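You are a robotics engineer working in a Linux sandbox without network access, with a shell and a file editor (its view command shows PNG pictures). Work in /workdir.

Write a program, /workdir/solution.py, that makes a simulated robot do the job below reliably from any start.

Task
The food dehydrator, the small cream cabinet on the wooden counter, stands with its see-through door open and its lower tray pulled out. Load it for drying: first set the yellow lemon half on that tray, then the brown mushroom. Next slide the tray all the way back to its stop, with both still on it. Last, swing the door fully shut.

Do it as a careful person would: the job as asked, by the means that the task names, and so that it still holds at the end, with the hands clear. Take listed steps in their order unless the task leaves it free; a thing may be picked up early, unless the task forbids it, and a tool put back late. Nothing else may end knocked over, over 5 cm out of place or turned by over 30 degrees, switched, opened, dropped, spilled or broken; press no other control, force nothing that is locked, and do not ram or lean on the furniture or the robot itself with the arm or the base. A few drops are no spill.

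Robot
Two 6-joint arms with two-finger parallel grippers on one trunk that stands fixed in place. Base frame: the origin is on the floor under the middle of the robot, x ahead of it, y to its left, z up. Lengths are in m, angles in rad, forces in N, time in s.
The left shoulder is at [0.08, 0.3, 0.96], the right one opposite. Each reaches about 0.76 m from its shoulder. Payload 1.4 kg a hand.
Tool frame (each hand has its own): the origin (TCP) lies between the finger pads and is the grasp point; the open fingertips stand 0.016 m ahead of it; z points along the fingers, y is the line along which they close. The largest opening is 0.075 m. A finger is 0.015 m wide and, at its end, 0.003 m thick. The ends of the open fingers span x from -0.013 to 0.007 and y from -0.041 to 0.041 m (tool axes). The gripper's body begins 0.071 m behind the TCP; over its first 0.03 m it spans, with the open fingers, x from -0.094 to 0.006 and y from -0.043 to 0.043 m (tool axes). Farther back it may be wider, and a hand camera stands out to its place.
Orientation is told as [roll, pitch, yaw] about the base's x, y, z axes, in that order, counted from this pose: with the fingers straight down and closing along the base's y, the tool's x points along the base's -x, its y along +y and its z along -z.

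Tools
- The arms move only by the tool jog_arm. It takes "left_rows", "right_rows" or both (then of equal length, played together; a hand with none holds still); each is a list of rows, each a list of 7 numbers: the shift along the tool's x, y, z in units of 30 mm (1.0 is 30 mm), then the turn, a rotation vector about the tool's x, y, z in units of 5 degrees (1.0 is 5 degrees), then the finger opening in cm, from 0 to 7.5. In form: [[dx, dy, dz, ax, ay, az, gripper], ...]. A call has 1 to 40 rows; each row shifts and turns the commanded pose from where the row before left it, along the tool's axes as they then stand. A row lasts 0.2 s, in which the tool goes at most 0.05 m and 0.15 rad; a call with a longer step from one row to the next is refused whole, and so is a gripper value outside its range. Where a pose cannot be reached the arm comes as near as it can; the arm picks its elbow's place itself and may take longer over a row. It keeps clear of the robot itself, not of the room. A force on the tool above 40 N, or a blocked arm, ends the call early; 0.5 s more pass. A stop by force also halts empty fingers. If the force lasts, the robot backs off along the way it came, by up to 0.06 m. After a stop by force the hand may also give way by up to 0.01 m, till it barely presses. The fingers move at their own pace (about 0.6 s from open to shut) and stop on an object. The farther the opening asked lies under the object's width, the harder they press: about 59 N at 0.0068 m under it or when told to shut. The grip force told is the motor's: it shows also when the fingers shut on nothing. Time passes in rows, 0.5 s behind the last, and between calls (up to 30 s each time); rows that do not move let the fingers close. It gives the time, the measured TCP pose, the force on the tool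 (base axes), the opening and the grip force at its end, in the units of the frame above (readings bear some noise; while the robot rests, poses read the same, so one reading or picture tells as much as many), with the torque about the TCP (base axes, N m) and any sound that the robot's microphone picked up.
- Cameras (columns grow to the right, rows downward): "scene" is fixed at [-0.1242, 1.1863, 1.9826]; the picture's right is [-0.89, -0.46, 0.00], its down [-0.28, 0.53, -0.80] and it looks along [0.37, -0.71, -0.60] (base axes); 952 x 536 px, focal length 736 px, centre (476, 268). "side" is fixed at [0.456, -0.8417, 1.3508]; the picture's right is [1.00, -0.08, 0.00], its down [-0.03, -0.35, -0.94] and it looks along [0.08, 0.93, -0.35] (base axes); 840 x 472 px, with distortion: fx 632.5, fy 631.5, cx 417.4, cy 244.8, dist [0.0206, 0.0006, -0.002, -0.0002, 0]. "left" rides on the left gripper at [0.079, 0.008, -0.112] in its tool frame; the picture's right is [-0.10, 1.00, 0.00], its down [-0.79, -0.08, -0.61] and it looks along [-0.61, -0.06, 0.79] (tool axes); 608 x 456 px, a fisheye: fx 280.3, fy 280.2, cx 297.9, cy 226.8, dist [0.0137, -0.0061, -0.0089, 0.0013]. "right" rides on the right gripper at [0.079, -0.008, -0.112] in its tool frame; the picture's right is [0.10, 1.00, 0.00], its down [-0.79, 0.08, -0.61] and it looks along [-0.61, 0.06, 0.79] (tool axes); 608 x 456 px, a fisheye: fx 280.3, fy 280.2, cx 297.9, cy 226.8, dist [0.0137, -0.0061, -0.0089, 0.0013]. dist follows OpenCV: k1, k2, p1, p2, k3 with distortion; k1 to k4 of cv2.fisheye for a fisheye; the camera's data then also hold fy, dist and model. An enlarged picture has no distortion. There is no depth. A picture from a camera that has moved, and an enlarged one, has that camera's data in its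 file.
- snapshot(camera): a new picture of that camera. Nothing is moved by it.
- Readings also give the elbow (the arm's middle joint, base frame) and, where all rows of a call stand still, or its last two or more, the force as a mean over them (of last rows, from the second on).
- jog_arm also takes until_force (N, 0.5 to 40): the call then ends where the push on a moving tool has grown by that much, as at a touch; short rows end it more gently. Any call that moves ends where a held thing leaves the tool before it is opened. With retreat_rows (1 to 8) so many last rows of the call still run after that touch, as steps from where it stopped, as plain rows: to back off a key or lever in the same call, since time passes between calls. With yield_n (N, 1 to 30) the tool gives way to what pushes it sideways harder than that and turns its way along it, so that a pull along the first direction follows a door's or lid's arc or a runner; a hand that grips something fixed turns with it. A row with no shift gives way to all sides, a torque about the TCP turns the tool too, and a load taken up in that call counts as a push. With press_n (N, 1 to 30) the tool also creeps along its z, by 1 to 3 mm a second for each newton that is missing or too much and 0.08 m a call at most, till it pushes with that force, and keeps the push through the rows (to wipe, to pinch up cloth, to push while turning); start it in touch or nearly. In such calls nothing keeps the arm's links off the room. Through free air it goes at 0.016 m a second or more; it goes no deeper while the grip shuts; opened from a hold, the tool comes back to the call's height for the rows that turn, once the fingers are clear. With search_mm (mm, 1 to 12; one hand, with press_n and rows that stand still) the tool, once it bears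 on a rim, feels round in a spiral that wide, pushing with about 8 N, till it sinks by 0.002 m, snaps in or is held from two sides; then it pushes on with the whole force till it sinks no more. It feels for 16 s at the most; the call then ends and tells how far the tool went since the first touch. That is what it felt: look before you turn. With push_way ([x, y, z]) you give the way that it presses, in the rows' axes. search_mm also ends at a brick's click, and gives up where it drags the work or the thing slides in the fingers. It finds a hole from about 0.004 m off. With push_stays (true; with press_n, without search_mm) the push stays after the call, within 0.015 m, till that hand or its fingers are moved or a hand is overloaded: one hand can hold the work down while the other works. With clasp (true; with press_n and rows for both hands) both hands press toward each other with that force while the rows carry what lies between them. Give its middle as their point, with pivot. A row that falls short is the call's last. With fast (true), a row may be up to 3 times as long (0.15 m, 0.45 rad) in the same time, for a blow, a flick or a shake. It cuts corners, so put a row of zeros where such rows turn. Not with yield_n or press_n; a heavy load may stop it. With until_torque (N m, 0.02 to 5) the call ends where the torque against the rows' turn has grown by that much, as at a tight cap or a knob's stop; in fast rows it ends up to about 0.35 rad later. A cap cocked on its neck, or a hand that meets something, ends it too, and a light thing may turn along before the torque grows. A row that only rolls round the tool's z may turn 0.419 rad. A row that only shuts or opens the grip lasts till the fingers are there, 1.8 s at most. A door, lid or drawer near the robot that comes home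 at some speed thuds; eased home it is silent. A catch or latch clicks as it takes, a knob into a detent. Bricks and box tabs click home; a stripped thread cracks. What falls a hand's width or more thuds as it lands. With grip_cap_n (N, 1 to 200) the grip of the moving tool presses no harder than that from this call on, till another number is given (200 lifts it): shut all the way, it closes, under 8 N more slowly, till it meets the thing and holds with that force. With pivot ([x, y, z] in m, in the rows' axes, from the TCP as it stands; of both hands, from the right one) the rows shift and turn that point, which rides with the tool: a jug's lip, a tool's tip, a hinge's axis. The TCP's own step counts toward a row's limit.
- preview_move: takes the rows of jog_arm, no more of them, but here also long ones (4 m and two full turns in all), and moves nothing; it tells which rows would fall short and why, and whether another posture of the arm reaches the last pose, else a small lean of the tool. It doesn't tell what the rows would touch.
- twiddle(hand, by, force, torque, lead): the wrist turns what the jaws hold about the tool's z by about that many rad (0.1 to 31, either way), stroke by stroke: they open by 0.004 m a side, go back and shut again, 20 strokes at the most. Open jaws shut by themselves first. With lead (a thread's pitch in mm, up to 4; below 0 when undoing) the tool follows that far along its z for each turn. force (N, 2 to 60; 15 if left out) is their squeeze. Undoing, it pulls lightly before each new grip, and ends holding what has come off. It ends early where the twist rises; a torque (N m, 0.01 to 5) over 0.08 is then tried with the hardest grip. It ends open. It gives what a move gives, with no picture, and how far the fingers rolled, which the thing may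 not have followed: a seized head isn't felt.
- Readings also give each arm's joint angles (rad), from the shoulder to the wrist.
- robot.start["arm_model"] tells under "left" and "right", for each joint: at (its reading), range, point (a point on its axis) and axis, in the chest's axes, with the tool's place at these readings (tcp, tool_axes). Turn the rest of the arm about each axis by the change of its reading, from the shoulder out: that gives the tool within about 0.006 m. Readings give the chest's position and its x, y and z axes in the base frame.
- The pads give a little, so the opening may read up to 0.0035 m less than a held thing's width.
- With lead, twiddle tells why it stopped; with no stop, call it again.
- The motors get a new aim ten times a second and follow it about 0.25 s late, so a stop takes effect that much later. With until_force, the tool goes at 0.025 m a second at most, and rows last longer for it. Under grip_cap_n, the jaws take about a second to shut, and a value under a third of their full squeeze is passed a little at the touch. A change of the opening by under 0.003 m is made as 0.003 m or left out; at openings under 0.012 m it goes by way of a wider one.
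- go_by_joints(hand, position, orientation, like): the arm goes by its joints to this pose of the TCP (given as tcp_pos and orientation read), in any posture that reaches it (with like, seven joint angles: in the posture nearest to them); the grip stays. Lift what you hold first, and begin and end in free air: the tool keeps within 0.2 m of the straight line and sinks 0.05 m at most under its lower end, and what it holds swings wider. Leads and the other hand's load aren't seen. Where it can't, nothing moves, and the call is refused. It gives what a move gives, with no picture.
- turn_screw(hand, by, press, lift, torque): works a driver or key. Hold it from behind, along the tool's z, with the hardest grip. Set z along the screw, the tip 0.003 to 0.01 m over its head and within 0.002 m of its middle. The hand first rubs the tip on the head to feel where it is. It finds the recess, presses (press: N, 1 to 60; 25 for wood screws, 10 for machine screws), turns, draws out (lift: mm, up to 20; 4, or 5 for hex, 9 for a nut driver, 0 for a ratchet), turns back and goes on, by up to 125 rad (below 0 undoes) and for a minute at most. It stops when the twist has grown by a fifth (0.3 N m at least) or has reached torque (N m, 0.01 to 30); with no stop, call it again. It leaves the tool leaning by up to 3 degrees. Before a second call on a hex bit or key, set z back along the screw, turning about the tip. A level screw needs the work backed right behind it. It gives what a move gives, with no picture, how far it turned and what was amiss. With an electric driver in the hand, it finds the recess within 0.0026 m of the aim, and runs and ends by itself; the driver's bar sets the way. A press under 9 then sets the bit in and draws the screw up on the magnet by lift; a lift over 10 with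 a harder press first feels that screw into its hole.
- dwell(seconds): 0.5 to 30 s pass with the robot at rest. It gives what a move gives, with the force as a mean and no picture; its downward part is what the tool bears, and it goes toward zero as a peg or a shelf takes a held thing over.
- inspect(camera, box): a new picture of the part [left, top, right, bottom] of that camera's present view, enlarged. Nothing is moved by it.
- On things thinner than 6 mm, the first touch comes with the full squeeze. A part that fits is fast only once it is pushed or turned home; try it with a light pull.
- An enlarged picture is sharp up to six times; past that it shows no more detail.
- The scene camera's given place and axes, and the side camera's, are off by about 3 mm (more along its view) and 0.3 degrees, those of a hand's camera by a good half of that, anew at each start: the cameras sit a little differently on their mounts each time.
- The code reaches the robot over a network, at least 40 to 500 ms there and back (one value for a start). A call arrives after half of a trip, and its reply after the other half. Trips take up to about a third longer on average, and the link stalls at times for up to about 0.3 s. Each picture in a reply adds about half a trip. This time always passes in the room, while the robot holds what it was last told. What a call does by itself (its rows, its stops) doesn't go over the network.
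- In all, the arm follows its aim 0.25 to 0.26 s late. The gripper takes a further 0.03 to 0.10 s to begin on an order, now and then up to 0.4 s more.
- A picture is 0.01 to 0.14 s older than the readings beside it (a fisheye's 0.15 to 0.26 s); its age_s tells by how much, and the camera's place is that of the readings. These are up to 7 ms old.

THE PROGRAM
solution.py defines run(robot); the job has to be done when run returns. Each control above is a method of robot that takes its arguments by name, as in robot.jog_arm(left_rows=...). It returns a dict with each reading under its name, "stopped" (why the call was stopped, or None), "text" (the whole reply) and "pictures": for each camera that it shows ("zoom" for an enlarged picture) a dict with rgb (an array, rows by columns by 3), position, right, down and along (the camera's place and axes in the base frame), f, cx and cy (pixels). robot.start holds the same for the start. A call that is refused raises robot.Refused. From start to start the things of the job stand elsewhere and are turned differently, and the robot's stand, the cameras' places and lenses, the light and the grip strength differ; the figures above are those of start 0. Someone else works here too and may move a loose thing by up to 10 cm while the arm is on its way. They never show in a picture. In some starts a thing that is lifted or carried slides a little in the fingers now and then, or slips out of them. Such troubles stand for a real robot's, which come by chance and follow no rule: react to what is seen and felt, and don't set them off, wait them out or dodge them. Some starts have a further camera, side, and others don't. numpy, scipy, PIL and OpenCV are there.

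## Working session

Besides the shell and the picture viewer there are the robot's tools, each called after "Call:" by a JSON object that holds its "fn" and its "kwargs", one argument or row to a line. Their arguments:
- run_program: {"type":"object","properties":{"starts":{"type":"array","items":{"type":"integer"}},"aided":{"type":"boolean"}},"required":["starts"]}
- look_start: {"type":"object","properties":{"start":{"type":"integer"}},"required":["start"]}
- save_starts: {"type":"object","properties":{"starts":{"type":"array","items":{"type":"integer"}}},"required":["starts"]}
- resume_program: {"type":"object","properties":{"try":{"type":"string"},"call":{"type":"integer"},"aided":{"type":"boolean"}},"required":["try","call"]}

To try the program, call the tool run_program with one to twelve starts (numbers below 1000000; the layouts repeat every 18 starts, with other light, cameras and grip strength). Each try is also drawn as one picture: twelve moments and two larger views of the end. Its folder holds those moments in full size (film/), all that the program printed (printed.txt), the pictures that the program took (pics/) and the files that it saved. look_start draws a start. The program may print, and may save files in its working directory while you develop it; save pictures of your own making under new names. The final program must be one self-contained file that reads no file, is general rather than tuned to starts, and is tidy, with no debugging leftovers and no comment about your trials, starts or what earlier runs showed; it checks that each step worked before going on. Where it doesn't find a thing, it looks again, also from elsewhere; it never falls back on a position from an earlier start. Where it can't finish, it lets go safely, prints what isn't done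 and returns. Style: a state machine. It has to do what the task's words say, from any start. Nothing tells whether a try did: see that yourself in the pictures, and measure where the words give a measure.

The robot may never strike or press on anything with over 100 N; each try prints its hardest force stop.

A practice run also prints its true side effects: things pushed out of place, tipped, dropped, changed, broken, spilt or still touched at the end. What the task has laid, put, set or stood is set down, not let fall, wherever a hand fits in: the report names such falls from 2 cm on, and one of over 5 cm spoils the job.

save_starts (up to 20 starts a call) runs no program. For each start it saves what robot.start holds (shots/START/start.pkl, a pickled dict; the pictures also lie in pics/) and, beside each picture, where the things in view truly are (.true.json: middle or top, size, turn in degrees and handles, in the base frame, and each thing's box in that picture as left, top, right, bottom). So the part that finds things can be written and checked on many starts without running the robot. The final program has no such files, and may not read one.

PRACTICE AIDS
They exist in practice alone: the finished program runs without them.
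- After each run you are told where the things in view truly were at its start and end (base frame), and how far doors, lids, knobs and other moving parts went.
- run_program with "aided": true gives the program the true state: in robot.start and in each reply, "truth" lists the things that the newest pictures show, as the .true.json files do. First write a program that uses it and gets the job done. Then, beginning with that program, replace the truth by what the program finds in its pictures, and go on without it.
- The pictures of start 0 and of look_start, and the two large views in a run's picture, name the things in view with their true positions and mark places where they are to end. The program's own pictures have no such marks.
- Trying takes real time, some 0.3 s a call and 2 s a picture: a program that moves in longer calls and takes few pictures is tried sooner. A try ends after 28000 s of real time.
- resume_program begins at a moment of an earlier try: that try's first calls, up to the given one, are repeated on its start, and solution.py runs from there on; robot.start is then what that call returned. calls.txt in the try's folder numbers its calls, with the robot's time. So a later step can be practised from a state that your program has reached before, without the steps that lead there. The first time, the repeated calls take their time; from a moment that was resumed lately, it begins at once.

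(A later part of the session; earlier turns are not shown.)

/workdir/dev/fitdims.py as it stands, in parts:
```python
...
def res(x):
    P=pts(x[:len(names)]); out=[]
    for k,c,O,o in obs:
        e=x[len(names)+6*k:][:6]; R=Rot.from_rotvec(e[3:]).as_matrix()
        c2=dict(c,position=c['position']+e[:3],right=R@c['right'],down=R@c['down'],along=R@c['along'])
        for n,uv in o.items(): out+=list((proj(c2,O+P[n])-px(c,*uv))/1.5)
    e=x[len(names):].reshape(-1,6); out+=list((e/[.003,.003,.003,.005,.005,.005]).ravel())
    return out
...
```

```bash
mkdir -p /workdir/dev/src; cd /workdir/dev/src; cat > 00_head.py <<'E'
"""Load the food dehydrator: lemon half, then mushroom, on the lower tray; tray in; door shut.

The fixed cameras find the cabinet, the food and what stands in the way. The motors' readings
miss the hand's true pose by millimetres and degrees, so every grasp, set-down and push is
aimed with the hand's own camera. The job itself is the state machine in class Job.

Cabinet frame: the origin is on the counter under the middle of the cabinet's front face,
X points into the cabinet, Y to the left as seen from the front, Z up. Lengths are in m.
"""
from dataclasses import dataclass, replace

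import cv2
import numpy as np
from scipy import ndimage
from scipy.optimize import least_squares
from scipy.spatial.transform import Rotation

# ------------------------------------------------------------------ sizes of things

COUNTER_HEIGHT = 0.90
CABINET_DEPTH, CABINET_HALF_WIDTH, CABINET_HEIGHT = 0.26, 0.14, 0.26
CABINET_WALL, CAVITY_TOP = 0.01, 0.19
TRAY_DEPTH, TRAY_HALF_WIDTH = 0.216, 0.124
TRAY_BOTTOM, TRAY_MESH, TRAY_RIM = 0.040, 0.043, 0.050
TRAY_HOME = 0.022                   # X of a tray's front rim when it is at its stop
TRAY_TRAVEL = 0.17
TRAY_SPACING = 0.075                # the upper tray lies this much higher
TAB_DEPTH, TAB_HALF_WIDTH, TAB_BOTTOM = 0.02, 0.03, 0.045
HINGE = np.array([-0.007, 0.138, 0.0])
DOOR_WIDTH, DOOR_TOP, DOOR_HALF_THICKNESS = 0.276, 0.195, 0.003
DOOR_WIDEST = np.radians(110)
HANDLE_RADIUS, HANDLE_STANDOFF = 0.254, 0.036

UP = np.array([0.0, 0.0, 1.0])


# ------------------------------------------------------------------ geometry

FINGERS_DOWN = np.diag([-1.0, 1.0, -1.0])


def unit(v):
    return v / (np.linalg.norm(v, axis=-1, keepdims=True) + 1e-12)


def turn(rotvec):
    return Rotation.from_rotvec(rotvec).as_matrix()


def rotvec(matrix):
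    return Rotation.from_matrix(matrix).as_rotvec()


def heading(yaw):
    yaw = np.asarray(yaw, float)
    return np.stack([np.cos(yaw), np.sin(yaw), np.zeros_like(yaw)], -1)


def tool_axes(yaw, tilt, roll=0.0):
    """Tool axes with the fingers raised by `tilt` from straight down toward the heading `yaw`."""
    yaw, tilt, roll = np.broadcast_arrays(yaw, tilt, roll)
    angles = np.stack([yaw, -tilt, -roll], -1).reshape(-1, 3)
    axes = Rotation.from_euler("ZYZ", angles).as_matrix() @ FINGERS_DOWN
    return axes.reshape(yaw.shape + (3, 3))


@dataclass(frozen=True)
class Box:
    """A box from `low` to `high` in a frame that stands at `origin`, turned by `yaw`."""
    origin: np.ndarray
    yaw: float
    low: tuple
    high: tuple

    def local(self, points):
        return (points - self.origin) @ turn(UP * self.yaw)

    def distance(self, points):
        p = self.local(points)
        out = np.maximum(np.array(self.low) - p, p - np.array(self.high))
        return np.linalg.norm(np.maximum(out, 0), axis=-1) + np.minimum(out.max(-1), 0)

    def hides(self, eye, points):
        """Whether the box lies between the eye and each of the points."""
        start = self.local(eye)
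        way = self.local(points) - start + 1e-12
        a = (np.array(self.low) + 5e-4 - start) / way
        b = (np.array(self.high) - 5e-4 - start) / way
        enter, leave = np.minimum(a, b).max(-1), np.maximum(a, b).min(-1)
        return (enter < leave) & (enter < 1) & (leave > 0)


@dataclass(frozen=True)
class Post:
    """An upright cylinder that stands at `foot`."""
    foot: np.ndarray
    radius: float
    height: float

    def distance(self, points):
        p = points - self.foot
        side = np.hypot(p[..., 0], p[..., 1]) - self.radius
        end = np.maximum(p[..., 2] - self.height, -p[..., 2])
        return np.hypot(np.maximum(side, 0), np.maximum(end, 0)) + np.minimum(np.maximum(side, end), 0)


@dataclass(frozen=True)
class Cabinet:
    """Where the dehydrator stands, how far its lower tray is out and its door is open."""
    origin: np.ndarray
    yaw: float = 0.0
    tray_out: float = TRAY_TRAVEL
    door_angle: float = DOOR_WIDEST

    @property
    def axes(self):
        return turn(UP * self.yaw)

    @property
    def tray_front(self):
        return TRAY_HOME - self.tray_out

    def point(self, local):
        return self.origin + np.asarray(local) @ self.axes.T

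    def local(self, points):
        return (points - self.origin) @ self.axes

    def box(self, low, high):
        return Box(self.origin, self.yaw, low, high)

    def shell(self):
        d, w, t = CABINET_DEPTH, CABINET_HALF_WIDTH, CABINET_WALL
        return [self.box((0, -w, CAVITY_TOP), (d, w, CABINET_HEIGHT)),
                self.box((0, -w, 0), (d, t - w, CAVITY_TOP + t)),
                self.box((0, w - t, 0), (d, w, CAVITY_TOP + t)),
                self.box((d - t, -w, 0), (d, w, CAVITY_TOP + t))]

    def tray(self, upper=False):
        """The tray's plate and its tab."""
        x, z = (TRAY_HOME, TRAY_SPACING) if upper else (self.tray_front, 0.0)
        return [self.box((x, -TRAY_HALF_WIDTH, z + TRAY_BOTTOM), (x + TRAY_DEPTH, TRAY_HALF_WIDTH, z + TRAY_RIM)),
                self.box((x - TAB_DEPTH, -TAB_HALF_WIDTH, z + TAB_BOTTOM), (x, TAB_HALF_WIDTH, z + TRAY_RIM))]

    def door(self):
        """The pane and its handle, in a frame whose -Y runs along the door and -X out of it."""
        hinge, yaw, t = self.point(HINGE), self.yaw - self.door_angle, DOOR_HALF_THICKNESS
        return [Box(hinge, yaw, (-t, -DOOR_WIDTH, 0.003), (t, 0, DOOR_TOP)),
                Box(hinge, yaw, (-HANDLE_STANDOFF, -HANDLE_RADIUS - 0.006, 0.055), (0, 0.006 - HANDLE_RADIUS, 0.145))]

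    def dial(self):
        return self.box((-0.024, -0.11, 0.21), (0, -0.07, 0.25))

    def counter(self):
        return self.box((-2.0, -2.0, -0.1), (2.0, 2.0, 0.0))
E
cat > 10_arm.py <<'E'


# ------------------------------------------------------------------ the arm's reach and bulk

SHOULDER_OFFSET, UPPER_ARM, FOREARM, WRIST_LINK = 0.02, 0.264, 0.2522, 0.0741
ELBOW_STRAIGHT = 0.2402             # the elbow's reading with the arm stretched
WRIST_IN_TOOL = np.array([-0.0443, 0.0, -0.166])
FINGERTIP = np.array([-0.003, 0.0, 0.016])
WIDE_OPEN = 0.075

# Balls (x, y, z, radius) in the tool frame; a finger's y counts from its inner face.
FINGER_BALLS = np.array([
    [0.002, 0.002, 0.013, 0.003], [-0.008, 0.002, 0.013, 0.003],
    [0.003, 0.003, 0.000, 0.004], [-0.011, 0.003, 0.000, 0.004],
    [0.003, 0.006, -0.017, 0.006], [-0.017, 0.005, -0.017, 0.006],
    [0.003, 0.010, -0.036, 0.010], [-0.027, 0.008, -0.036, 0.009],
    [0.002, 0.018, -0.058, 0.013], [-0.025, 0.016, -0.058, 0.013],
    [-0.050, 0.008, -0.060, 0.010], [-0.075, 0.005, -0.063, 0.009]])
BODY_BALLS = np.array(
    [[x, y, -0.083, 0.014] for x in (-0.082, -0.056, -0.03, -0.005) for y in (-0.032, 0.0, 0.032)]
    + [[-0.044, 0.0, z, 0.031] for z in (-0.115, -0.14, -0.165, -0.19)])
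CAMERA_BALLS = np.array([[x, 0.0, -0.123, 0.007] for x in (0.0, 0.02, 0.04, 0.06)]
                        + [[0.085, 0.0, -0.120, 0.017]])


def finger_balls(opening):
    one = FINGER_BALLS + [0, opening / 2, 0, 0]
    return np.vstack([one, one * [1, -1, 1, 1]])


class Kinematics:
    """Closed-form reach of one arm, for many tool poses at once."""

    def __init__(self, start, hand):
        model = start["arm_model"][hand]
        chest = np.array(start["chest position"])
        points = np.array(model["point"])
        self.base = chest + [points[0, 0], points[0, 1], points[1, 2]]
        self.limits = np.array(model["range"])[[1, 3, 4, 5, 6]]

    def solve(self, tcp, axes):
        """Spare reach (m; below 0 where a pose can't be taken) and the balls of the arm's links."""
        wrist = tcp + axes @ WRIST_IN_TOOL
        outward = unit((wrist - self.base) * [1, 1, 0])
        sideways = np.cross(UP, outward)
        x, y, z = axes[..., 0], axes[..., 1], axes[..., 2]
        swing = np.sum(z * sideways, -1)
        link = unit(z - swing[..., None] * sideways)
        across = np.cross(sideways, link)
        knuckle = wrist - WRIST_LINK * link
        shoulder = self.base + SHOULDER_OFFSET * outward
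        span = knuckle - shoulder
        length = np.linalg.norm(span, axis=-1)

        def inner(a, b, c):
            return np.arccos(np.clip((a * a + b * b - c * c) / (2 * a * b), -1, 1))

        def from_upright(v):
            return np.arctan2(np.sum(v * outward, -1), v[..., 2])

        lean = from_upright(span) - inner(UPPER_ARM, length, FOREARM)
        bend = np.pi - inner(UPPER_ARM, FOREARM, length) + ELBOW_STRAIGHT
        pitch = (from_upright(link) - lean - bend + np.pi) % (2 * np.pi) - np.pi
        roll = np.arctan2(np.sum(y * across, -1), np.sum(x * across, -1))
        joints = np.stack([lean, bend, pitch, np.pi / 2 + np.arcsin(np.clip(swing, -1, 1)), roll], -1)
        room = np.minimum(joints - self.limits[:, 0], self.limits[:, 1] - joints).min(-1)
        spare = np.minimum(UPPER_ARM + FOREARM - length, 0.2 * room)
        elbow = shoulder + UPPER_ARM * (np.sin(lean)[..., None] * outward + np.cos(lean)[..., None] * UP)
        centres = [wrist - 0.072 * across, knuckle, elbow]
        centres += [elbow + k * (knuckle - elbow) - 0.02 * UP for k in (0.2, 0.4, 0.6, 0.8)]
        centres += [shoulder + k * (elbow - shoulder) for k in (0.0, 0.2, 0.4, 0.6, 0.8)]
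        return spare, np.stack(centres, -2), np.array([0.042, 0.045, 0.06] + [0.045] * 9)

    def balls(self, tcp, axes, opening):
        """Centres and radii of the balls that stand for the hand and the arm."""
        hand = np.vstack([finger_balls(opening), BODY_BALLS, CAMERA_BALLS])
        _, centres, radii = self.solve(tcp, axes)
        placed = tcp[..., None, :] + hand[:, :3] @ np.swapaxes(axes, -1, -2)
        return np.concatenate([placed, centres], -2), np.concatenate([hand[:, 3], radii])
E
cat > 20_view.py <<'E'


# ------------------------------------------------------------------ pictures

EDGE_DIRECTIONS = 8


class View:
    """One picture with its camera. `blocked` marks the pixels that show the robot itself."""

    def __init__(self, picture):
        self.picture = picture
        self.eye = np.array(picture["position"], float)
        self.axes = np.stack([picture["right"], picture["down"], picture["along"]], 1).astype(float)
        self.focal = np.array([picture["f"], picture.get("fy", picture["f"])], float)
        self.centre = np.array([picture["cx"], picture["cy"]], float) - 0.5
        self.model = picture.get("model")
        self.height, self.width = picture["rgb"].shape[:2]
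        self.blocked = np.zeros((self.height, self.width), np.uint8)
        self.robot = []
        light = np.log(cv2.GaussianBlur(picture["rgb"].astype(np.float32), (0, 0), 0.9) + 8.0)
        red, green, blue = cv2.split(light)
        self.colour = cv2.merge([(red + green + blue) / 3, red - blue, red - green])
        weighted = self.colour * np.float32([1.0, 1.0, 1.5])
        self.slope = [cv2.Sobel(weighted, cv2.CV_32F, dx, 1 - dx, ksize=3, scale=1 / 8) for dx in (1, 0)]
        self.maps = {}
        if self.model == "fisheye":
            v, u = np.mgrid[:self.height, :self.width]
            self.blocked[np.hypot(u - self.centre[0], v - self.centre[1]) > 1.1 * self.focal[0]] = 1

    def pixels(self, local):
        """Pixel positions of points given in the camera's own axes."""
        x, y, z = local[..., 0], local[..., 1], local[..., 2]
        k = self.picture.get("dist")
        if self.model == "fisheye":
            r = np.hypot(x, y) + 1e-12
            t = np.arctan2(r, z)
            q = np.minimum(t * t, 2.0)
            scale = t * (1 + q * (k[0] + q * (k[1] + q * (k[2] + q * k[3])))) / r
            a, b = x * scale, y * scale
        else:
            z = np.maximum(z, 1e-3)
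            a, b = x / z, y / z
            if self.model == "radial":
                q = np.minimum(a * a + b * b, 2.0)
                scale = 1 + q * (k[0] + q * (k[1] + q * k[4]))
                a, b = (a * scale + 2 * k[2] * a * b + k[3] * (q + 2 * a * a),
                        b * scale + 2 * k[3] * a * b + k[2] * (q + 2 * b * b))
        return np.stack([a, b], -1) * self.focal + self.centre

    def project(self, points):
        return self.pixels((points - self.eye) @ self.axes)

    def size_of(self, length, point):
        """How many pixels a length takes up at this point."""
        offset = point - self.eye
        depth = np.linalg.norm(offset, axis=-1) if self.model == "fisheye" else offset @ self.axes[:, 2]
        return self.focal[0] * length / np.maximum(depth, 1e-3)

    def index(self, uv):
        u = np.clip(np.rint(uv[..., 0]), 0, self.width - 1).astype(int)
        v = np.clip(np.rint(uv[..., 1]), 0, self.height - 1).astype(int)
        return v, u

    def shows(self, uv):
        inside = (uv[..., 0] > 2) & (uv[..., 0] < self.width - 3) & (uv[..., 1] > 2) & (uv[..., 1] < self.height - 3)
        return inside & (self.blocked[self.index(uv)] == 0)

    def block(self, centres, radii, margin):
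        """Mark what the balls cover in the picture."""
        for centre, radius in zip(centres, radii):
            if (centre - self.eye) @ self.axes[:, 2] > radius:
                u, v = np.clip(self.project(centre), -1e4, 1e4)
                cv2.circle(self.blocked, (int(u), int(v)), int(self.size_of(radius + margin, centre)), 1, -1)

    def contrast(self, uv, normal):
        """The change of colour per pixel across an edge with this normal."""
        grid = uv.reshape(-1, 1, 2).astype(np.float32)
        grid = np.concatenate([grid, np.zeros((-len(grid) % 256, 1, 2), np.float32)]).reshape(-1, 256, 2)
        dx, dy = (cv2.remap(s, grid, None, cv2.INTER_LINEAR).reshape(-1, 3)[:uv.size // 2].reshape(uv.shape[:-1] + (3,))
                  for s in self.slope)
        return np.linalg.norm(dx * normal[..., :1] + dy * normal[..., 1:], axis=-1)

    def edge_maps(self, reach):
        """For each direction, how surely an edge runs that way within about `reach` pixels."""
        if reach not in self.maps:
            if 0 not in self.maps:
                self.maps[0] = [self.thin_edges(k * np.pi / EDGE_DIRECTIONS) for k in range(EDGE_DIRECTIONS)]
            disc = cv2.getStructuringElement(cv2.MORPH_ELLIPSE, (2 * int(reach / 2 + 0.5) + 1,) * 2)
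            self.maps[reach] = np.stack([cv2.GaussianBlur(cv2.dilate(m, disc), (0, 0), reach / 2)
                                         for m in self.maps[0]])
        return self.maps[reach]

    def thin_edges(self, angle):
        c, s = float(np.cos(angle)), float(np.sin(angle))
        across = np.linalg.norm(self.slope[0] * c + self.slope[1] * s, axis=-1)
        along = np.linalg.norm(self.slope[1] * c - self.slope[0] * s, axis=-1)
        strength = np.maximum(across - 1.5 * along - 0.004, 0)
        return (strength / (strength + 0.025) * (1 - self.blocked)).astype(np.float32)

    def edge_score(self, uv, normal, reach):
        direction = np.rint(np.arctan2(normal[..., 1], normal[..., 0]) * EDGE_DIRECTIONS / np.pi)
        return self.edge_maps(reach)[(direction.astype(int) % EDGE_DIRECTIONS, *self.index(uv))]

    def nearest_edges(self, uv, normal, reach):
        """Along each normal: the offset (pixels) of the likeliest edge, and how clear it is."""
        steps = np.arange(-np.ceil(reach) - 1, np.ceil(reach) + 1.1, 0.5)
        line = uv[:, None] + steps[:, None] * normal[:, None]
        profile = self.contrast(line, normal[:, None])
        before, here, after = profile[:, :-2], profile[:, 1:-1], profile[:, 2:]
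        clear = np.where((here >= before) & (here > after), here / (here + 0.04), 0) * self.shows(line[:, 1:-1])
        best = np.argmax(clear * np.exp(-0.5 * (steps[1:-1] / reach) ** 2), 1)
        pick = np.arange(len(uv)), best
        bend = np.minimum(before[pick] - 2 * here[pick] + after[pick], -1e-9)
        return steps[1:-1][best] + 0.25 * np.clip((before[pick] - after[pick]) / bend, -1, 1), clear[pick]


def image_normals(view, points, tangents):
    uv = view.project(points)
    way = unit(view.project(points + 1e-3 * tangents) - uv)
    return uv, np.stack([way[..., 1], -way[..., 0]], -1)
E
cat > 30_cabinet.py <<'E'


# ------------------------------------------------------------------ finding the cabinet

def box_edges(box, eye, spacing, outline_only):
    """Points and tangents along the box's edges that face the eye."""
    low, high, seen_from = np.array(box.low), np.array(box.high), box.local(eye)
    axes = turn(UP * box.yaw)
    points, tangents = [], []
    for k in range(3):
        i, j = (k + 1) % 3, (k + 2) % 3
        count = max(1, round((high[k] - low[k]) / spacing))
        for a, faces_a in ((low[i], seen_from[i] < low[i]), (high[i], seen_from[i] > high[i])):
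            for b, faces_b in ((low[j], seen_from[j] < low[j]), (high[j], seen_from[j] > high[j])):
                if (faces_a != faces_b) if outline_only else (faces_a or faces_b):
                    p = np.empty((count, 3))
                    p[:, i], p[:, j] = a, b
                    p[:, k] = low[k] + (np.arange(count) + 0.5) / count * (high[k] - low[k])
                    points.append(box.origin + p @ axes.T)
                    tangents.append(np.tile(axes[:, k], (count, 1)))
    return np.vstack(points), np.vstack(tangents)


def cabinet_edges(cabinet, eye, spacing):
    """The cabinet's edges that can be seen from the eye: points, tangents, and which are the tray's."""
    d, w, t = CABINET_DEPTH, CABINET_HALF_WIDTH, CABINET_WALL
    seam, rounding = CAVITY_TOP + t, 0.003
    parts = []
    p, way = box_edges(cabinet.box((0, -w, 0), (d, w, seam)), eye, spacing, False)
    parts.append((p, way, 0))
    head = cabinet.box((rounding, rounding - w, seam), (d - rounding, w - rounding, CABINET_HEIGHT - rounding))
    p, way = box_edges(head, eye, spacing, False)
    above = cabinet.local(p)[:, 2] > seam + 1e-3
    parts.append((p[above], way[above], 0))
    if cabinet.local(eye)[0] < 0:
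        p, way = box_edges(cabinet.box((0, t - w, t), (1e-6, w - t, CAVITY_TOP)), eye, spacing, False)
        flat = np.abs(way @ cabinet.axes[:, 0]) < 0.5
        parts.append((p[flat], way[flat], 0))
    for upper in (False, True):
        plate, tab = cabinet.tray(upper)
        p, way = box_edges(plate, eye, spacing * 0.6, True)
        x = cabinet.local(p)[:, 0]
        keep = x < max(plate.low[0] + 1e-3, 0.0)
        parts.append((p[keep], way[keep], not upper))
        p, way = box_edges(tab, eye, spacing * 0.4, True)
        keep = cabinet.local(p)[:, 0] < tab.high[0] - 1e-3
        parts.append((p[keep], way[keep], not upper))
    points, tangents = np.vstack([p for p, _, _ in parts]), np.vstack([way for _, way, _ in parts])
    on_tray = np.concatenate([np.full(len(p), bool(flag)) for p, _, flag in parts])
    solids = [head] + cabinet.shell()[1:] + cabinet.tray() + cabinet.tray(True)
    solids.append(cabinet.box((0, -w, CAVITY_TOP), (d, w, seam)))
    seen = ~np.any([solid.hides(eye, points) for solid in solids], 0)
    return points[seen], tangents[seen], on_tray[seen]


def mean_edge_score(view, uv, normal, reach):
    """Mean edge score over the last axis; points out of sight count as a little better than no edge."""
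    score = np.where(view.shows(uv), view.edge_score(uv, normal, reach), 0.3)
    return score.mean(-1)


def search_cabinet(views, reach_from):
    """Try the cabinet's outline at every place on the counter that the arms could work at."""
    best = (-1.0, None)
    step = 0.012
    offsets = np.stack(np.meshgrid(np.arange(-4, 5) * step, np.arange(-4, 5) * step, [0.0]), -1).reshape(-1, 1, 3)
    for x in np.arange(0.5, 1.0, 9 * step):
        for y in np.arange(-0.45, 0.5, 9 * step):
            for yaw in np.radians([-16, -8, 0, 8, 16]):
                guess = Cabinet(np.array([reach_from[0] + x, reach_from[1] + y, COUNTER_HEIGHT]), yaw, TRAY_TRAVEL - 0.01)
                score = 0
                for view in views:
                    points, tangents, _ = cabinet_edges(guess, view.eye, 0.03)
                    uv, normal = image_normals(view, points + offsets, tangents)
                    score = score + mean_edge_score(view, uv, normal, int(np.ceil(view.size_of(step * 0.7, guess.origin))))
                k = np.argmax(score)
                if score[k] > best[0]:
                    best = (score[k], replace(guess, origin=guess.origin + offsets[k, 0]))
    return best[1]


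def fit_edges(shape_of, views, spread, widths, start=None):
    """Bring a model's edges onto those in the pictures.

    `shape_of(x)` gives, for each view, a function of the unknowns that places the model's edge
    points, and their tangents. The unknowns have the given spread about zero. Returns them, the
    share of the points that found their edge, and their remaining uncertainty.
    """
    x = np.zeros(len(spread)) if start is None else start / spread
    for width in widths:
        targets = []
        for view, (place, tangents) in zip(views, shape_of(x * spread)):
            uv, normal = image_normals(view, place(x * spread), tangents)
            offset, clear = view.nearest_edges(uv, normal, width)
            targets.append((view, place, uv + offset[:, None] * normal, normal, clear * view.shows(uv), view.shows(uv)))

        def misses(y):
            return np.concatenate([np.sum((view.project(place(y * spread)) - uv) * normal, -1)
                                   for view, place, uv, normal, _, _ in targets])

        clear = np.concatenate([t[4] for t in targets])
        for _ in range(4):
            miss = misses(x)
            slope = np.stack([(misses(x + 1e-2 * e) - miss) / 1e-2 for e in np.eye(len(x))], 1)
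            weight = clear / (1 + (miss / max(0.4 * width, 0.8)) ** 2) / max(0.5 * width, 1.5) ** 2
            stiffness = slope.T @ (weight[:, None] * slope) + np.eye(len(x))
            x = x - np.linalg.solve(stiffness, slope.T @ (weight * miss) + x)
    shown = np.concatenate([t[5] for t in targets])
    found = (np.abs(misses(x)) < 1.5) & (clear > 0.25)
    return x * spread, found.sum() / max(shown.sum(), 20), np.sqrt(np.diag(np.linalg.inv(stiffness))) * spread


def refine_cabinet(views, guess):
    """Fit the cabinet's place and the tray's travel, allowing for each camera's own small error."""
    def cabinet_of(x):
        return replace(guess, origin=guess.origin + x[:3], yaw=guess.yaw + x[3], tray_out=guess.tray_out + x[4])

    def shape_of(now):
        cabinet, shapes = cabinet_of(now), []
        for k, view in enumerate(views):
            points, tangents, on_tray = cabinet_edges(cabinet, view.eye, 0.012)

            def place(x, local=cabinet.local(points), on_tray=on_tray, eye=view.eye, k=5 + 6 * k):
                p = cabinet_of(x).point(local - np.outer(on_tray, [x[4] - now[4], 0, 0]))
                return eye + (p - eye) @ turn(x[k:k + 3]).T + x[k + 3:k + 6]
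            shapes.append((place, tangents))
        return shapes

    spread = np.array([0.03, 0.03, 0.001, 0.1, 0.02] + ([np.radians(0.3)] * 3 + [0.004] * 3) * len(views))
    x, share, _ = fit_edges(shape_of, views, spread, (10, 7, 5, 3, 2, 2))
    return cabinet_of(x), share
E
cd /workdir; cat > dev/lib.py <<'E'
import glob, json, pickle, sys, os, time
_src=''.join(open(f).read() for f in sorted(glob.glob('/workdir/dev/src/[0-8]*.py')))
open('/workdir/dev/_sol.py','w').write(_src)
sys.path.insert(0,'/workdir/dev')
from _sol import *
import _sol
np.set_printoptions(precision=4,suppress=True,linewidth=200)
def load(s):
    st=pickle.load(open(f'/workdir/shots/{s}/start.pkl','rb')); th={}
    for f in glob.glob(f'/workdir/shots/{s}/pics/*.true.json'):
        for t in json.load(open(f))['things']: th[t['name']]=t
    return st,th
def true_cab(th):
    return Cabinet(np.array(th['dehydrator door']['pivot'])-HINGE,0.0,0.16,np.radians(108))
def pose_of(r,h): return np.array(r[h+'_tcp_pos']), Rotation.from_euler('xyz',r[h+'_orientation']).as_matrix()@FINGERS_DOWN
def canvas(v,s=1):
    im=v.picture['rgb'][:,:,::-1].copy(); im[v.blocked>0]=im[v.blocked>0]//2+np.array([60,0,0],np.uint8)
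    return cv2.resize(im,None,fx=s,fy=s,interpolation=cv2.INTER_CUBIC)
def dots(im,uv,col=(0,0,255),s=1,r=1):
    for u,w in np.reshape(uv,(-1,2)):
        if abs(u)<5000 and abs(w)<5000: cv2.circle(im,(int(((u+.5)*s-.5)*8),int(((w+.5)*s-.5)*8)),int(r*8),col,-1,cv2.LINE_AA,3)
def mont(ims,n,path='/workdir/dev/a.png'):
    h=max(i.shape[0] for i in ims);w=max(i.shape[1] for i in ims)
    ims=[cv2.copyMakeBorder(i,0,h-i.shape[0],0,w-i.shape[1],0) for i in ims]
    while len(ims)%n: ims.append(np.zeros_like(ims[0]))
    cv2.imwrite(path,np.vstack([np.hstack(ims[i:i+n]) for i in range(0,len(ims),n)]))
def fixed_view(st,c):
    v=View(st['pictures'][c])
    for h in('left','right'):
        v.block(*Kinematics(st,h).balls(*pose_of(st,h),0.075),0.012)
    return v
E
cat > dev/t_cab.py <<'E'
from lib import *
ims=[]
for s in range(18):
    st,th=load(s); T=true_cab(th); out=[]
    for cams in (['scene'],['scene','side']):
        t=time.time(); vs=[fixed_view(st,c) for c in cams]
        g=search_cabinet(vs,np.zeros(3)); c,q=refine_cabinet(vs,g)
        out.append(f'{((g.origin-T.origin)*1000).round()[:2]} {np.degrees(g.yaw):.0f} -> {((c.origin-T.origin)*1000).round(1)} yaw {np.degrees(c.yaw):.1f} out {c.tray_out:.4f} q {q:.2f} {time.time()-t:.1f}s')
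    print(s,' | '.join(out))
    if s in(0,2,9,13):
        v=vs[0]; im=canvas(v); dots(im,v.project(cabinet_edges(c,v.eye,0.012)[0])); ims.append(im)
mont(ims,2)
E
cd dev; python3 t_cab.py
```

```text
0 [ 8. -0.] 0 -> [ 0.1  4.7 -0.1] yaw 0.4 out 0.1584 q 0.84 1.0s | [-4. -0.] 0 -> [-2.3 -0.9 -0.1] yaw 0.3 out 0.1595 q 0.85 2.1s
1 [-6. 14.] 0 -> [-4.2  9.7 -0. ] yaw 0.5 out 0.1590 q 0.83 0.9s | [-6. 14.] 0 -> [-3.9  3.1  0. ] yaw 0.3 out 0.1587 q 0.85 1.9s
2 [ -4. -12.] 0 -> [-5.1 -6.7 -0.3] yaw -0.4 out 0.1577 q 0.86 1.0s | [ -4. -12.] 0 -> [-2.9 -4.2 -0.3] yaw -0.3 out 0.1588 q 0.84 1.8s
3 [-4. 14.] 0 -> [ 2.6  4.8 -0.2] yaw 0.8 out 0.1575 q 0.84 0.9s | [-4. 14.] 0 -> [-1.5 -4.9 -0.2] yaw 0.6 out 0.1595 q 0.80 1.8s
4 [  8. -12.] 0 -> [ 2.3 -5.7 -0.1] yaw 0.0 out 0.1587 q 0.83 0.9s | [ -4. -12.] 0 -> [ 1.3 -4.3 -0.3] yaw 0.1 out 0.1589 q 0.84 1.8s
5 [ 8. -4.] 0 -> [-3.4  5.7 -0. ] yaw 0.5 out 0.1585 q 0.87 0.8s | [-4. -4.] 0 -> [-5.4 -0.6 -0. ] yaw 0.3 out 0.1592 q 0.88 1.9s
6 [-2. -0.] 0 -> [-0.7 -0.1 -0.1] yaw 0.3 out 0.1600 q 0.82 0.9s | [-2. -0.] 0 -> [-1.4 -2.  -0.3] yaw 0.1 out 0.1589 q 0.82 2.0s
7 [8. 4.] 0 -> [-3.4 -4.5  0. ] yaw -0.1 out 0.1570 q 0.85 0.8s | [8. 4.] 0 -> [-1.1 -4.5 -0. ] yaw -0.1 out 0.1593 q 0.84 1.8s
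8 [-4.  2.] 0 -> [-9.4  0.6 -0. ] yaw -0.2 out 0.1604 q 0.75 1.0s | [-4.  2.] 0 -> [-5.8  3.2 -0.1] yaw -0.0 out 0.1597 q 0.79 1.9s
9 [-2. -2.] 0 -> [-8.2 -6.5 -0.1] yaw 0.3 out 0.1576 q 0.80 0.9s | [-2. -2.] 0 -> [-1.9 -4.2 -0.3] yaw 0.0 out 0.1591 q 0.83 1.8s
10 [-2. -0.] 0 -> [-0.8 -6.  -0.2] yaw 0.1 out 0.1590 q 0.81 0.9s | [-2. -0.] 0 -> [-1.9 -3.4 -0.4] yaw -0.0 out 0.1588 q 0.78 2.0s
11 [-14.   2.] 0 -> [-7.6  0.7 -0.3] yaw 0.2 out 0.1593 q 0.79 1.0s | [-2.  2.] 0 -> [-6.4 -2.1 -0.2] yaw 0.1 out 0.1588 q 0.82 2.1s
12 [-4. -0.] 0 -> [-5.6  2.1  0. ] yaw -0.3 out 0.1583 q 0.85 0.8s | [-4. -0.] 0 -> [-2.1 -1.2  0.1] yaw -0.1 out 0.1585 q 0.85 1.9s
13 [-2. -2.] 0 -> [ 0.8  1.1 -0.2] yaw -0.0 out 0.1602 q 0.79 1.0s | [-2. -2.] 0 -> [-0.7 -1.9 -0.4] yaw -0.2 out 0.1598 q 0.82 2.1s
14 [-4. 12.] 0 -> [-1.4  3.3 -0.3] yaw 0.1 out 0.1586 q 0.89 0.8s | [-4. -0.] 0 -> [-1.5  0.5 -0.4] yaw 0.1 out 0.1590 q 0.86 1.7s
15 [-4. -0.] 0 -> [-4.1  2.9 -0.3] yaw 0.3 out 0.1591 q 0.81 0.8s | [-4. -0.] 0 -> [-3.4 -0.5 -0.3] yaw 0.2 out 0.1600 q 0.85 1.8s
16 [  6. -10.] 0 -> [-0.9  0.3 -0. ] yaw 0.4 out 0.1593 q 0.78 1.0s | [-6.  2.] 0 -> [-3.5 -0.5 -0. ] yaw 0.2 out 0.1589 q 0.81 1.9s
17 [8. 2.] 0 -> [-1.7  0.6 -0.1] yaw 1.1 out 0.1580 q 0.81 1.0s | [-4.  2.] 0 -> [-2.5 -1.  -0.2] yaw 0.9 out 0.1577 q 0.81 1.9s
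```

```bash
cd /workdir/dev; cat >> src/30_cabinet.py <<'E'


@dataclass(frozen=True)
class Offset:
    """How the hand truly stands against its reading: turned about the TCP and shifted (base axes)."""
    twist: np.ndarray
    shift: np.ndarray

    def true_pose(self, tcp, axes):
        return tcp + self.shift, turn(self.twist) @ axes

    def reading_for(self, tcp, axes):
        return tcp - self.shift, turn(-self.twist) @ axes


NO_OFFSET = Offset(np.zeros(3), np.zeros(3))


def sight_cabinet(view, tcp, cabinet, expected, tray_spread):
    """Find the hand's offset and the tray's travel from the cabinet's edges in a hand picture."""
    spread = np.array([np.radians(3.5)] * 3 + [0.009] * 3 + [tray_spread])
    usual = np.concatenate([expected.twist, expected.shift, [0.0]])
    rng = np.random.default_rng(0)

    def edges(now, spacing):
        offset = usual + now
        eye = tcp + offset[3:6] + turn(offset[:3]) @ (view.eye - tcp)
        points, tangents, on_tray = cabinet_edges(replace(cabinet, tray_out=cabinet.tray_out + now[6]), eye, spacing)
        slide = np.outer(on_tray, -cabinet.axes[:, 0])

        def place(x, along=0.0):
            full = usual + x
            p = points + along * tangents + (x[..., 6, None, None] - now[6]) * slide - tcp - full[..., None, 3:6]
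            return tcp + p @ turn(full[..., :3])
        return place, tangents @ turn(offset[:3])

    def scores(tries, place, reach):
        uv = view.project(place(tries))
        way = view.project(place(tries, 1e-3)) - uv
        normal = np.stack([way[..., 1], -way[..., 0]], -1)
        return mean_edge_score(view, uv, normal, reach) - 0.002 * np.sum((tries / spread) ** 2, -1)

    place, _ = edges(np.zeros(7), 0.025)
    tries = rng.normal(size=(4000, 7)) * spread
    for reach, scatter in ((10, 0.35), (7, 0.22), (5, 0.14), (3, 0.08)):
        best = tries[np.argsort(-scores(tries, place, reach))[:40]]
        tries = np.vstack([best, np.repeat(best, 30, 0) + rng.normal(size=(1200, 7)) * spread * scatter])
    fits = [fit_edges(lambda now: [edges(now, 0.01)], [view], spread, (7, 5, 3, 2, 2), start)
            for start in best[[0, 8, 16, 24, 32]]]
    x, share, doubt = max(fits, key=lambda fit: fit[1] - 0.002 * np.sum((fit[0] / spread) ** 2))
    full = usual + x
    return Offset(full[:3], full[3:6]), cabinet.tray_out + x[6], share, doubt
E
cat >> src/20_view.py <<'E'


def hand_view(picture, tcp, axes, opening):
    """A hand camera's picture, with the gripper marked."""
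    view = View(picture)
    g = opening / 2
    finger = np.array([[0.008, g - 0.001, 0.017], [-0.014, g - 0.001, 0.017], [0.008, g + 0.005, 0.017],
                       [0.016, g + 0.034, -0.055], [0.016, g - 0.001, -0.07], [0.016, g + 0.034, -0.07],
                       [-0.06, g - 0.001, -0.05], [-0.085, g + 0.012, -0.06]])
    body = np.array([[x, y, z] for x in (-0.094, 0.012) for y in (-0.058, 0.058) for z in (-0.056, -0.2)])
    for corners in (finger, finger * [1, -1, 1], body):
        uv = view.project(tcp + corners @ axes.T)
        cv2.fillConvexPoly(view.blocked, cv2.convexHull(np.rint(uv).astype(np.int32)), 1)
    view.blocked = cv2.dilate(view.blocked, np.ones((7, 7), np.uint8))
    return view
E
cat > t_hand.py <<'E'
from lib import *
L=dict(pickle.load(open('../runs/002_start2/log.pkl','rb')))
st,th=load(2); T=true_cab(th)
def toolpose(c):
    C=np.stack([c['right'],c['down'],c['along']],1)
    p0,R0=pose_of(st,'right'); c0=st['pictures']['right']
    Ct=R0.T@np.stack([c0['right'],c0['down'],c0['along']],1); pt=R0.T@(c0['position']-p0)
    R=C@Ct.T; return c['position']-R@pt,R
ims=[]
for k in range(6):
    pic=L[f'p{k}hand']['pictures']['right']; p,R=toolpose(pic)
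    v=hand_view(pic,p,R,0.0 if k==3 else 0.075); t=time.time()
    o,out,q,d=sight_cabinet(v,p,T,NO_OFFSET,0.001)
    print(k,np.degrees(o.twist).round(1),(o.shift*1000).round(1),round(q,2),np.degrees(d[:3]).round(2),(d[3:]*1000).round(1),round(time.time()-t,1))
    im=canvas(v); P=cabinet_edges(T,v.eye,0.01)[0]
    dots(im,v.project(P),(255,0,0),r=0.6)
    f=lambda P:p+(P-p-o.shift)@turn(o.twist)
    dots(im,v.project(f(P)),r=0.8); dots(im,v.project(f(np.array([th['lemon half']['centre'],th['mushroom']['centre']]))),(0,255,0),r=2)
    ims.append(im)
mont(ims,3)
E
python3 t_hand.py
```

```text
0 [ 2.7 -2.8 -1.6] [-2.1 -1.5  0.6] 0.76 [0.8  0.68 0.9 ] [5.3 6.3 6.  1. ] 0.6
1 [ 2.7 -3.   0.1] [-5.8  0.9  8.6] 0.87 [0.18 0.21 0.19] [1.4 1.2 1.3 0.9] 0.5
2 [ 1.9 -6.9 -1. ] [-9.4  8.2 -3.4] 0.87 [0.17 1.12 0.13] [2.8 0.8 4.4 1. ] 0.5
3 [ 1.9 -3.1  1.4] [-12.9  -2.7  12.3] 0.9 [0.3  0.22 0.21] [1.1 1.4 1.5 0.9] 0.5
4 [ 2.5 -2.3  0.6] [-10.5   2.2   9.6] 0.77 [0.15 0.22 0.18] [1.1 0.9 1.  0.9] 0.4
5 [ 2.6 -1.6 -0.1] [-7.  -0.8  8.1] 0.81 [0.14 0.18 0.21] [1.  0.4 0.3 0.9] 0.4
```

View /workdir/dev/a.png

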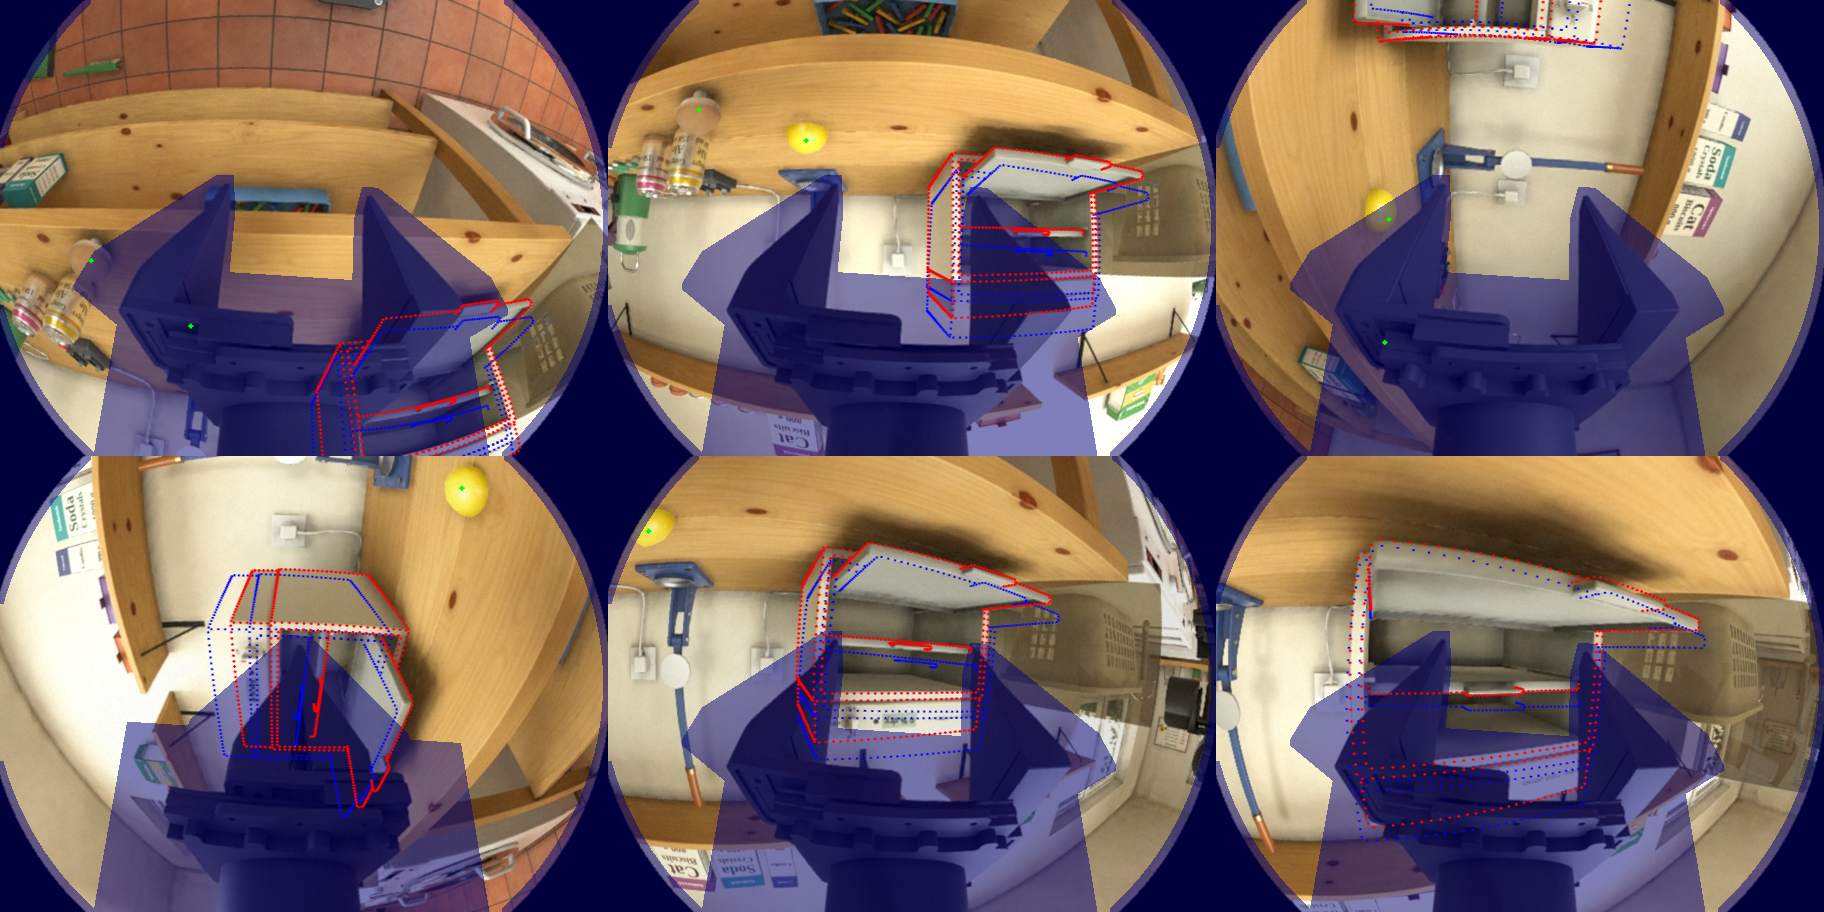

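```bash
cd /workdir/dev
cat > t_col.py <<'E'
from lib import *
for cam in ('scene','side'):
  for s in range(0,18,2):
    st,th=load(s); T=true_cab(th); v=fixed_view(st,cam)
    g=np.stack(np.meshgrid(np.arange(-.18,.2,.01),np.arange(-.6,-.17,.01),[0.]),-1).reshape(-1,3)
    uv=v.project(T.point(g)); ok=v.shows(uv); wood=np.median(v.colour[v.index(uv[ok])],0)
    out=f'{cam} {s} wood {wood.round(2)}'
    for n,dz in(('lemon half',0.002),('mushroom',0.01),('empty ginger ale can',0.044),('empty ginger ale can',0)):
        P=np.array(th[n]['centre'])+[0,0,dz]+np.random.randn(60,3)*[.005,.005,.002]
        uv=v.project(P)
        if v.shows(uv).mean()>.8: out+=f' | {n[:7]} {(np.median(v.colour[v.index(uv)],0)-wood).round(2)}'
    print(out)
E
python3 t_col.py
```

```text
scene 0 wood [5.   0.57 0.2 ] | lemon h [ 0.28  0.3  -0.19] | mushroo [ 0.01 -0.09  0.02]
scene 2 wood [4.65 0.79 0.26] | lemon h [ 0.17  0.74 -0.12] | mushroo [-0.35 -0.02  0.06] | empty g [ 0.05 -0.53 -0.17] | empty g [-0.25  0.2  -0.01]
scene 4 wood [4.85 0.67 0.22] | lemon h [ 0.16  0.55 -0.09] | mushroo [-0.02 -0.1   0.03] | empty g [-0.11 -0.42 -0.11]
scene 6 wood [4.79 0.71 0.23] | lemon h [ 0.15  0.63 -0.1 ] | mushroo [-0.07 -0.1   0.03]
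scene 8 wood [5.04 0.71 0.23] | lemon h [-0.03 -0.59 -0.21] | mushroo [-0.14 -0.11  0.02]
scene 10 wood [4.9  0.78 0.26] | lemon h [ 0.2   0.39 -0.13] | mushroo [-0.07 -0.09  0.03]
scene 12 wood [5.03 0.61 0.19] | lemon h [ 0.04  0.61 -0.1 ] | mushroo [-0.11 -0.08  0.03] | empty g [-0.07 -0.49 -0.16] | empty g [-0.29  0.13  0.05]
scene 14 wood [4.89 0.64 0.22] | lemon h [ 0.01  0.83 -0.1 ] | mushroo [-0.06 -0.11  0.02] | empty g [-0.16 -0.51 -0.15] | empty g [-0.39  0.33  0.04]
scene 16 wood [4.9  0.67 0.21] | lemon h [ 0.25  0.3  -0.13] | mushroo [-0.08 -0.1   0.03] | empty g [-0.15 -0.54 -0.17] | empty g [-0.28 -0.13  0.01]
side 0 wood [4.88 0.64 0.23] | mushroo [-0.18 -0.07  0.03] | empty g [ 0.2  -0.48 -0.17]
side 2 wood [5.01 0.66 0.22] | lemon h [-0.17  0.79 -0.07] | mushroo [-0.54 -0.01  0.06] | empty g [ 0.55 -0.66 -0.22]
side 4 wood [4.8  0.61 0.18] | lemon h [ 0.08  0.43 -0.1 ] | mushroo [-0.12 -0.09  0.03]
side 6 wood [4.85 0.67 0.25] | lemon h [-0.17  0.67 -0.06] | mushroo [-0.36 -0.02  0.06] | empty g [ 0.45 -0.68 -0.24]
side 8 wood [5.12 0.68 0.24] | lemon h [-0.22 -0.52 -0.19] | mushroo [-0.29 -0.08  0.02] | empty g [ 0.36 -0.68 -0.24]
side 10 wood [4.89 0.76 0.28] | lemon h [-0.08  0.69 -0.08] | mushroo [-0.18 -0.06  0.04] | empty g [ 0.31 -0.66 -0.23]
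side 12 wood [4.88 0.46 0.11] | lemon h [-0.08  0.69 -0.07] | mushroo [-0.17 -0.05  0.05] | empty g [ 0.56 -0.59 -0.2 ]
side 14 wood [4.95 0.58 0.2 ] | lemon h [-0.03  0.56 -0.08] | mushroo [-0.2  -0.07  0.03] | empty g [ 0.1  -0.51 -0.17]
side 16 wood [4.96 0.78 0.3 ] | lemon h [-0.13  0.71 -0.07] | mushroo [-0.22 -0.08  0.03]
```

```bash
cd /workdir/dev; cat > t_col2.py <<'E'
from lib import *
ims=[]
def show(v,wood):
    d=v.colour-wood; red=d[...,2]-0.33*d[...,1]
    return np.hstack([v.picture['rgb'][:,:,::-1],cv2.merge([np.clip(128-d[...,1]*300,0,255),np.clip(128+red*1200,0,255),np.clip(128+red*1200,0,255)]).astype(np.uint8)])
for s in (0,7,17):
    st,th=load(s); T=true_cab(th); v=fixed_view(st,'scene')
    g=np.stack(np.meshgrid(np.arange(-.18,.2,.01),np.arange(-.6,-.17,.01),[0.]),-1).reshape(-1,3)
    uv=v.project(T.point(g)); ok=v.shows(uv); wood=np.median(v.colour[v.index(uv[ok])],0)
    im=show(v,wood); u,w=v.project(np.array(th['mushroom']['centre'])).astype(int); u=np.clip(u,150,800); w=np.clip(w,110,425)
    ims.append(np.hstack([im[w-110:w+110,u-150:u+150],im[w-110:w+110,952+u-150:952+u+150]]))
L=dict(pickle.load(open('../runs/002_start2/log.pkl','rb')))
v=View(L['p1hand']['pictures']['right']); im=show(v,np.median(v.colour[110:150,120:330].reshape(-1,3),0))
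ims.append(np.hstack([im[20:240,:300],im[20:240,608:908]]))
mont(ims,2)
E
python3 t_col2.py
```

```text
(no output)
```

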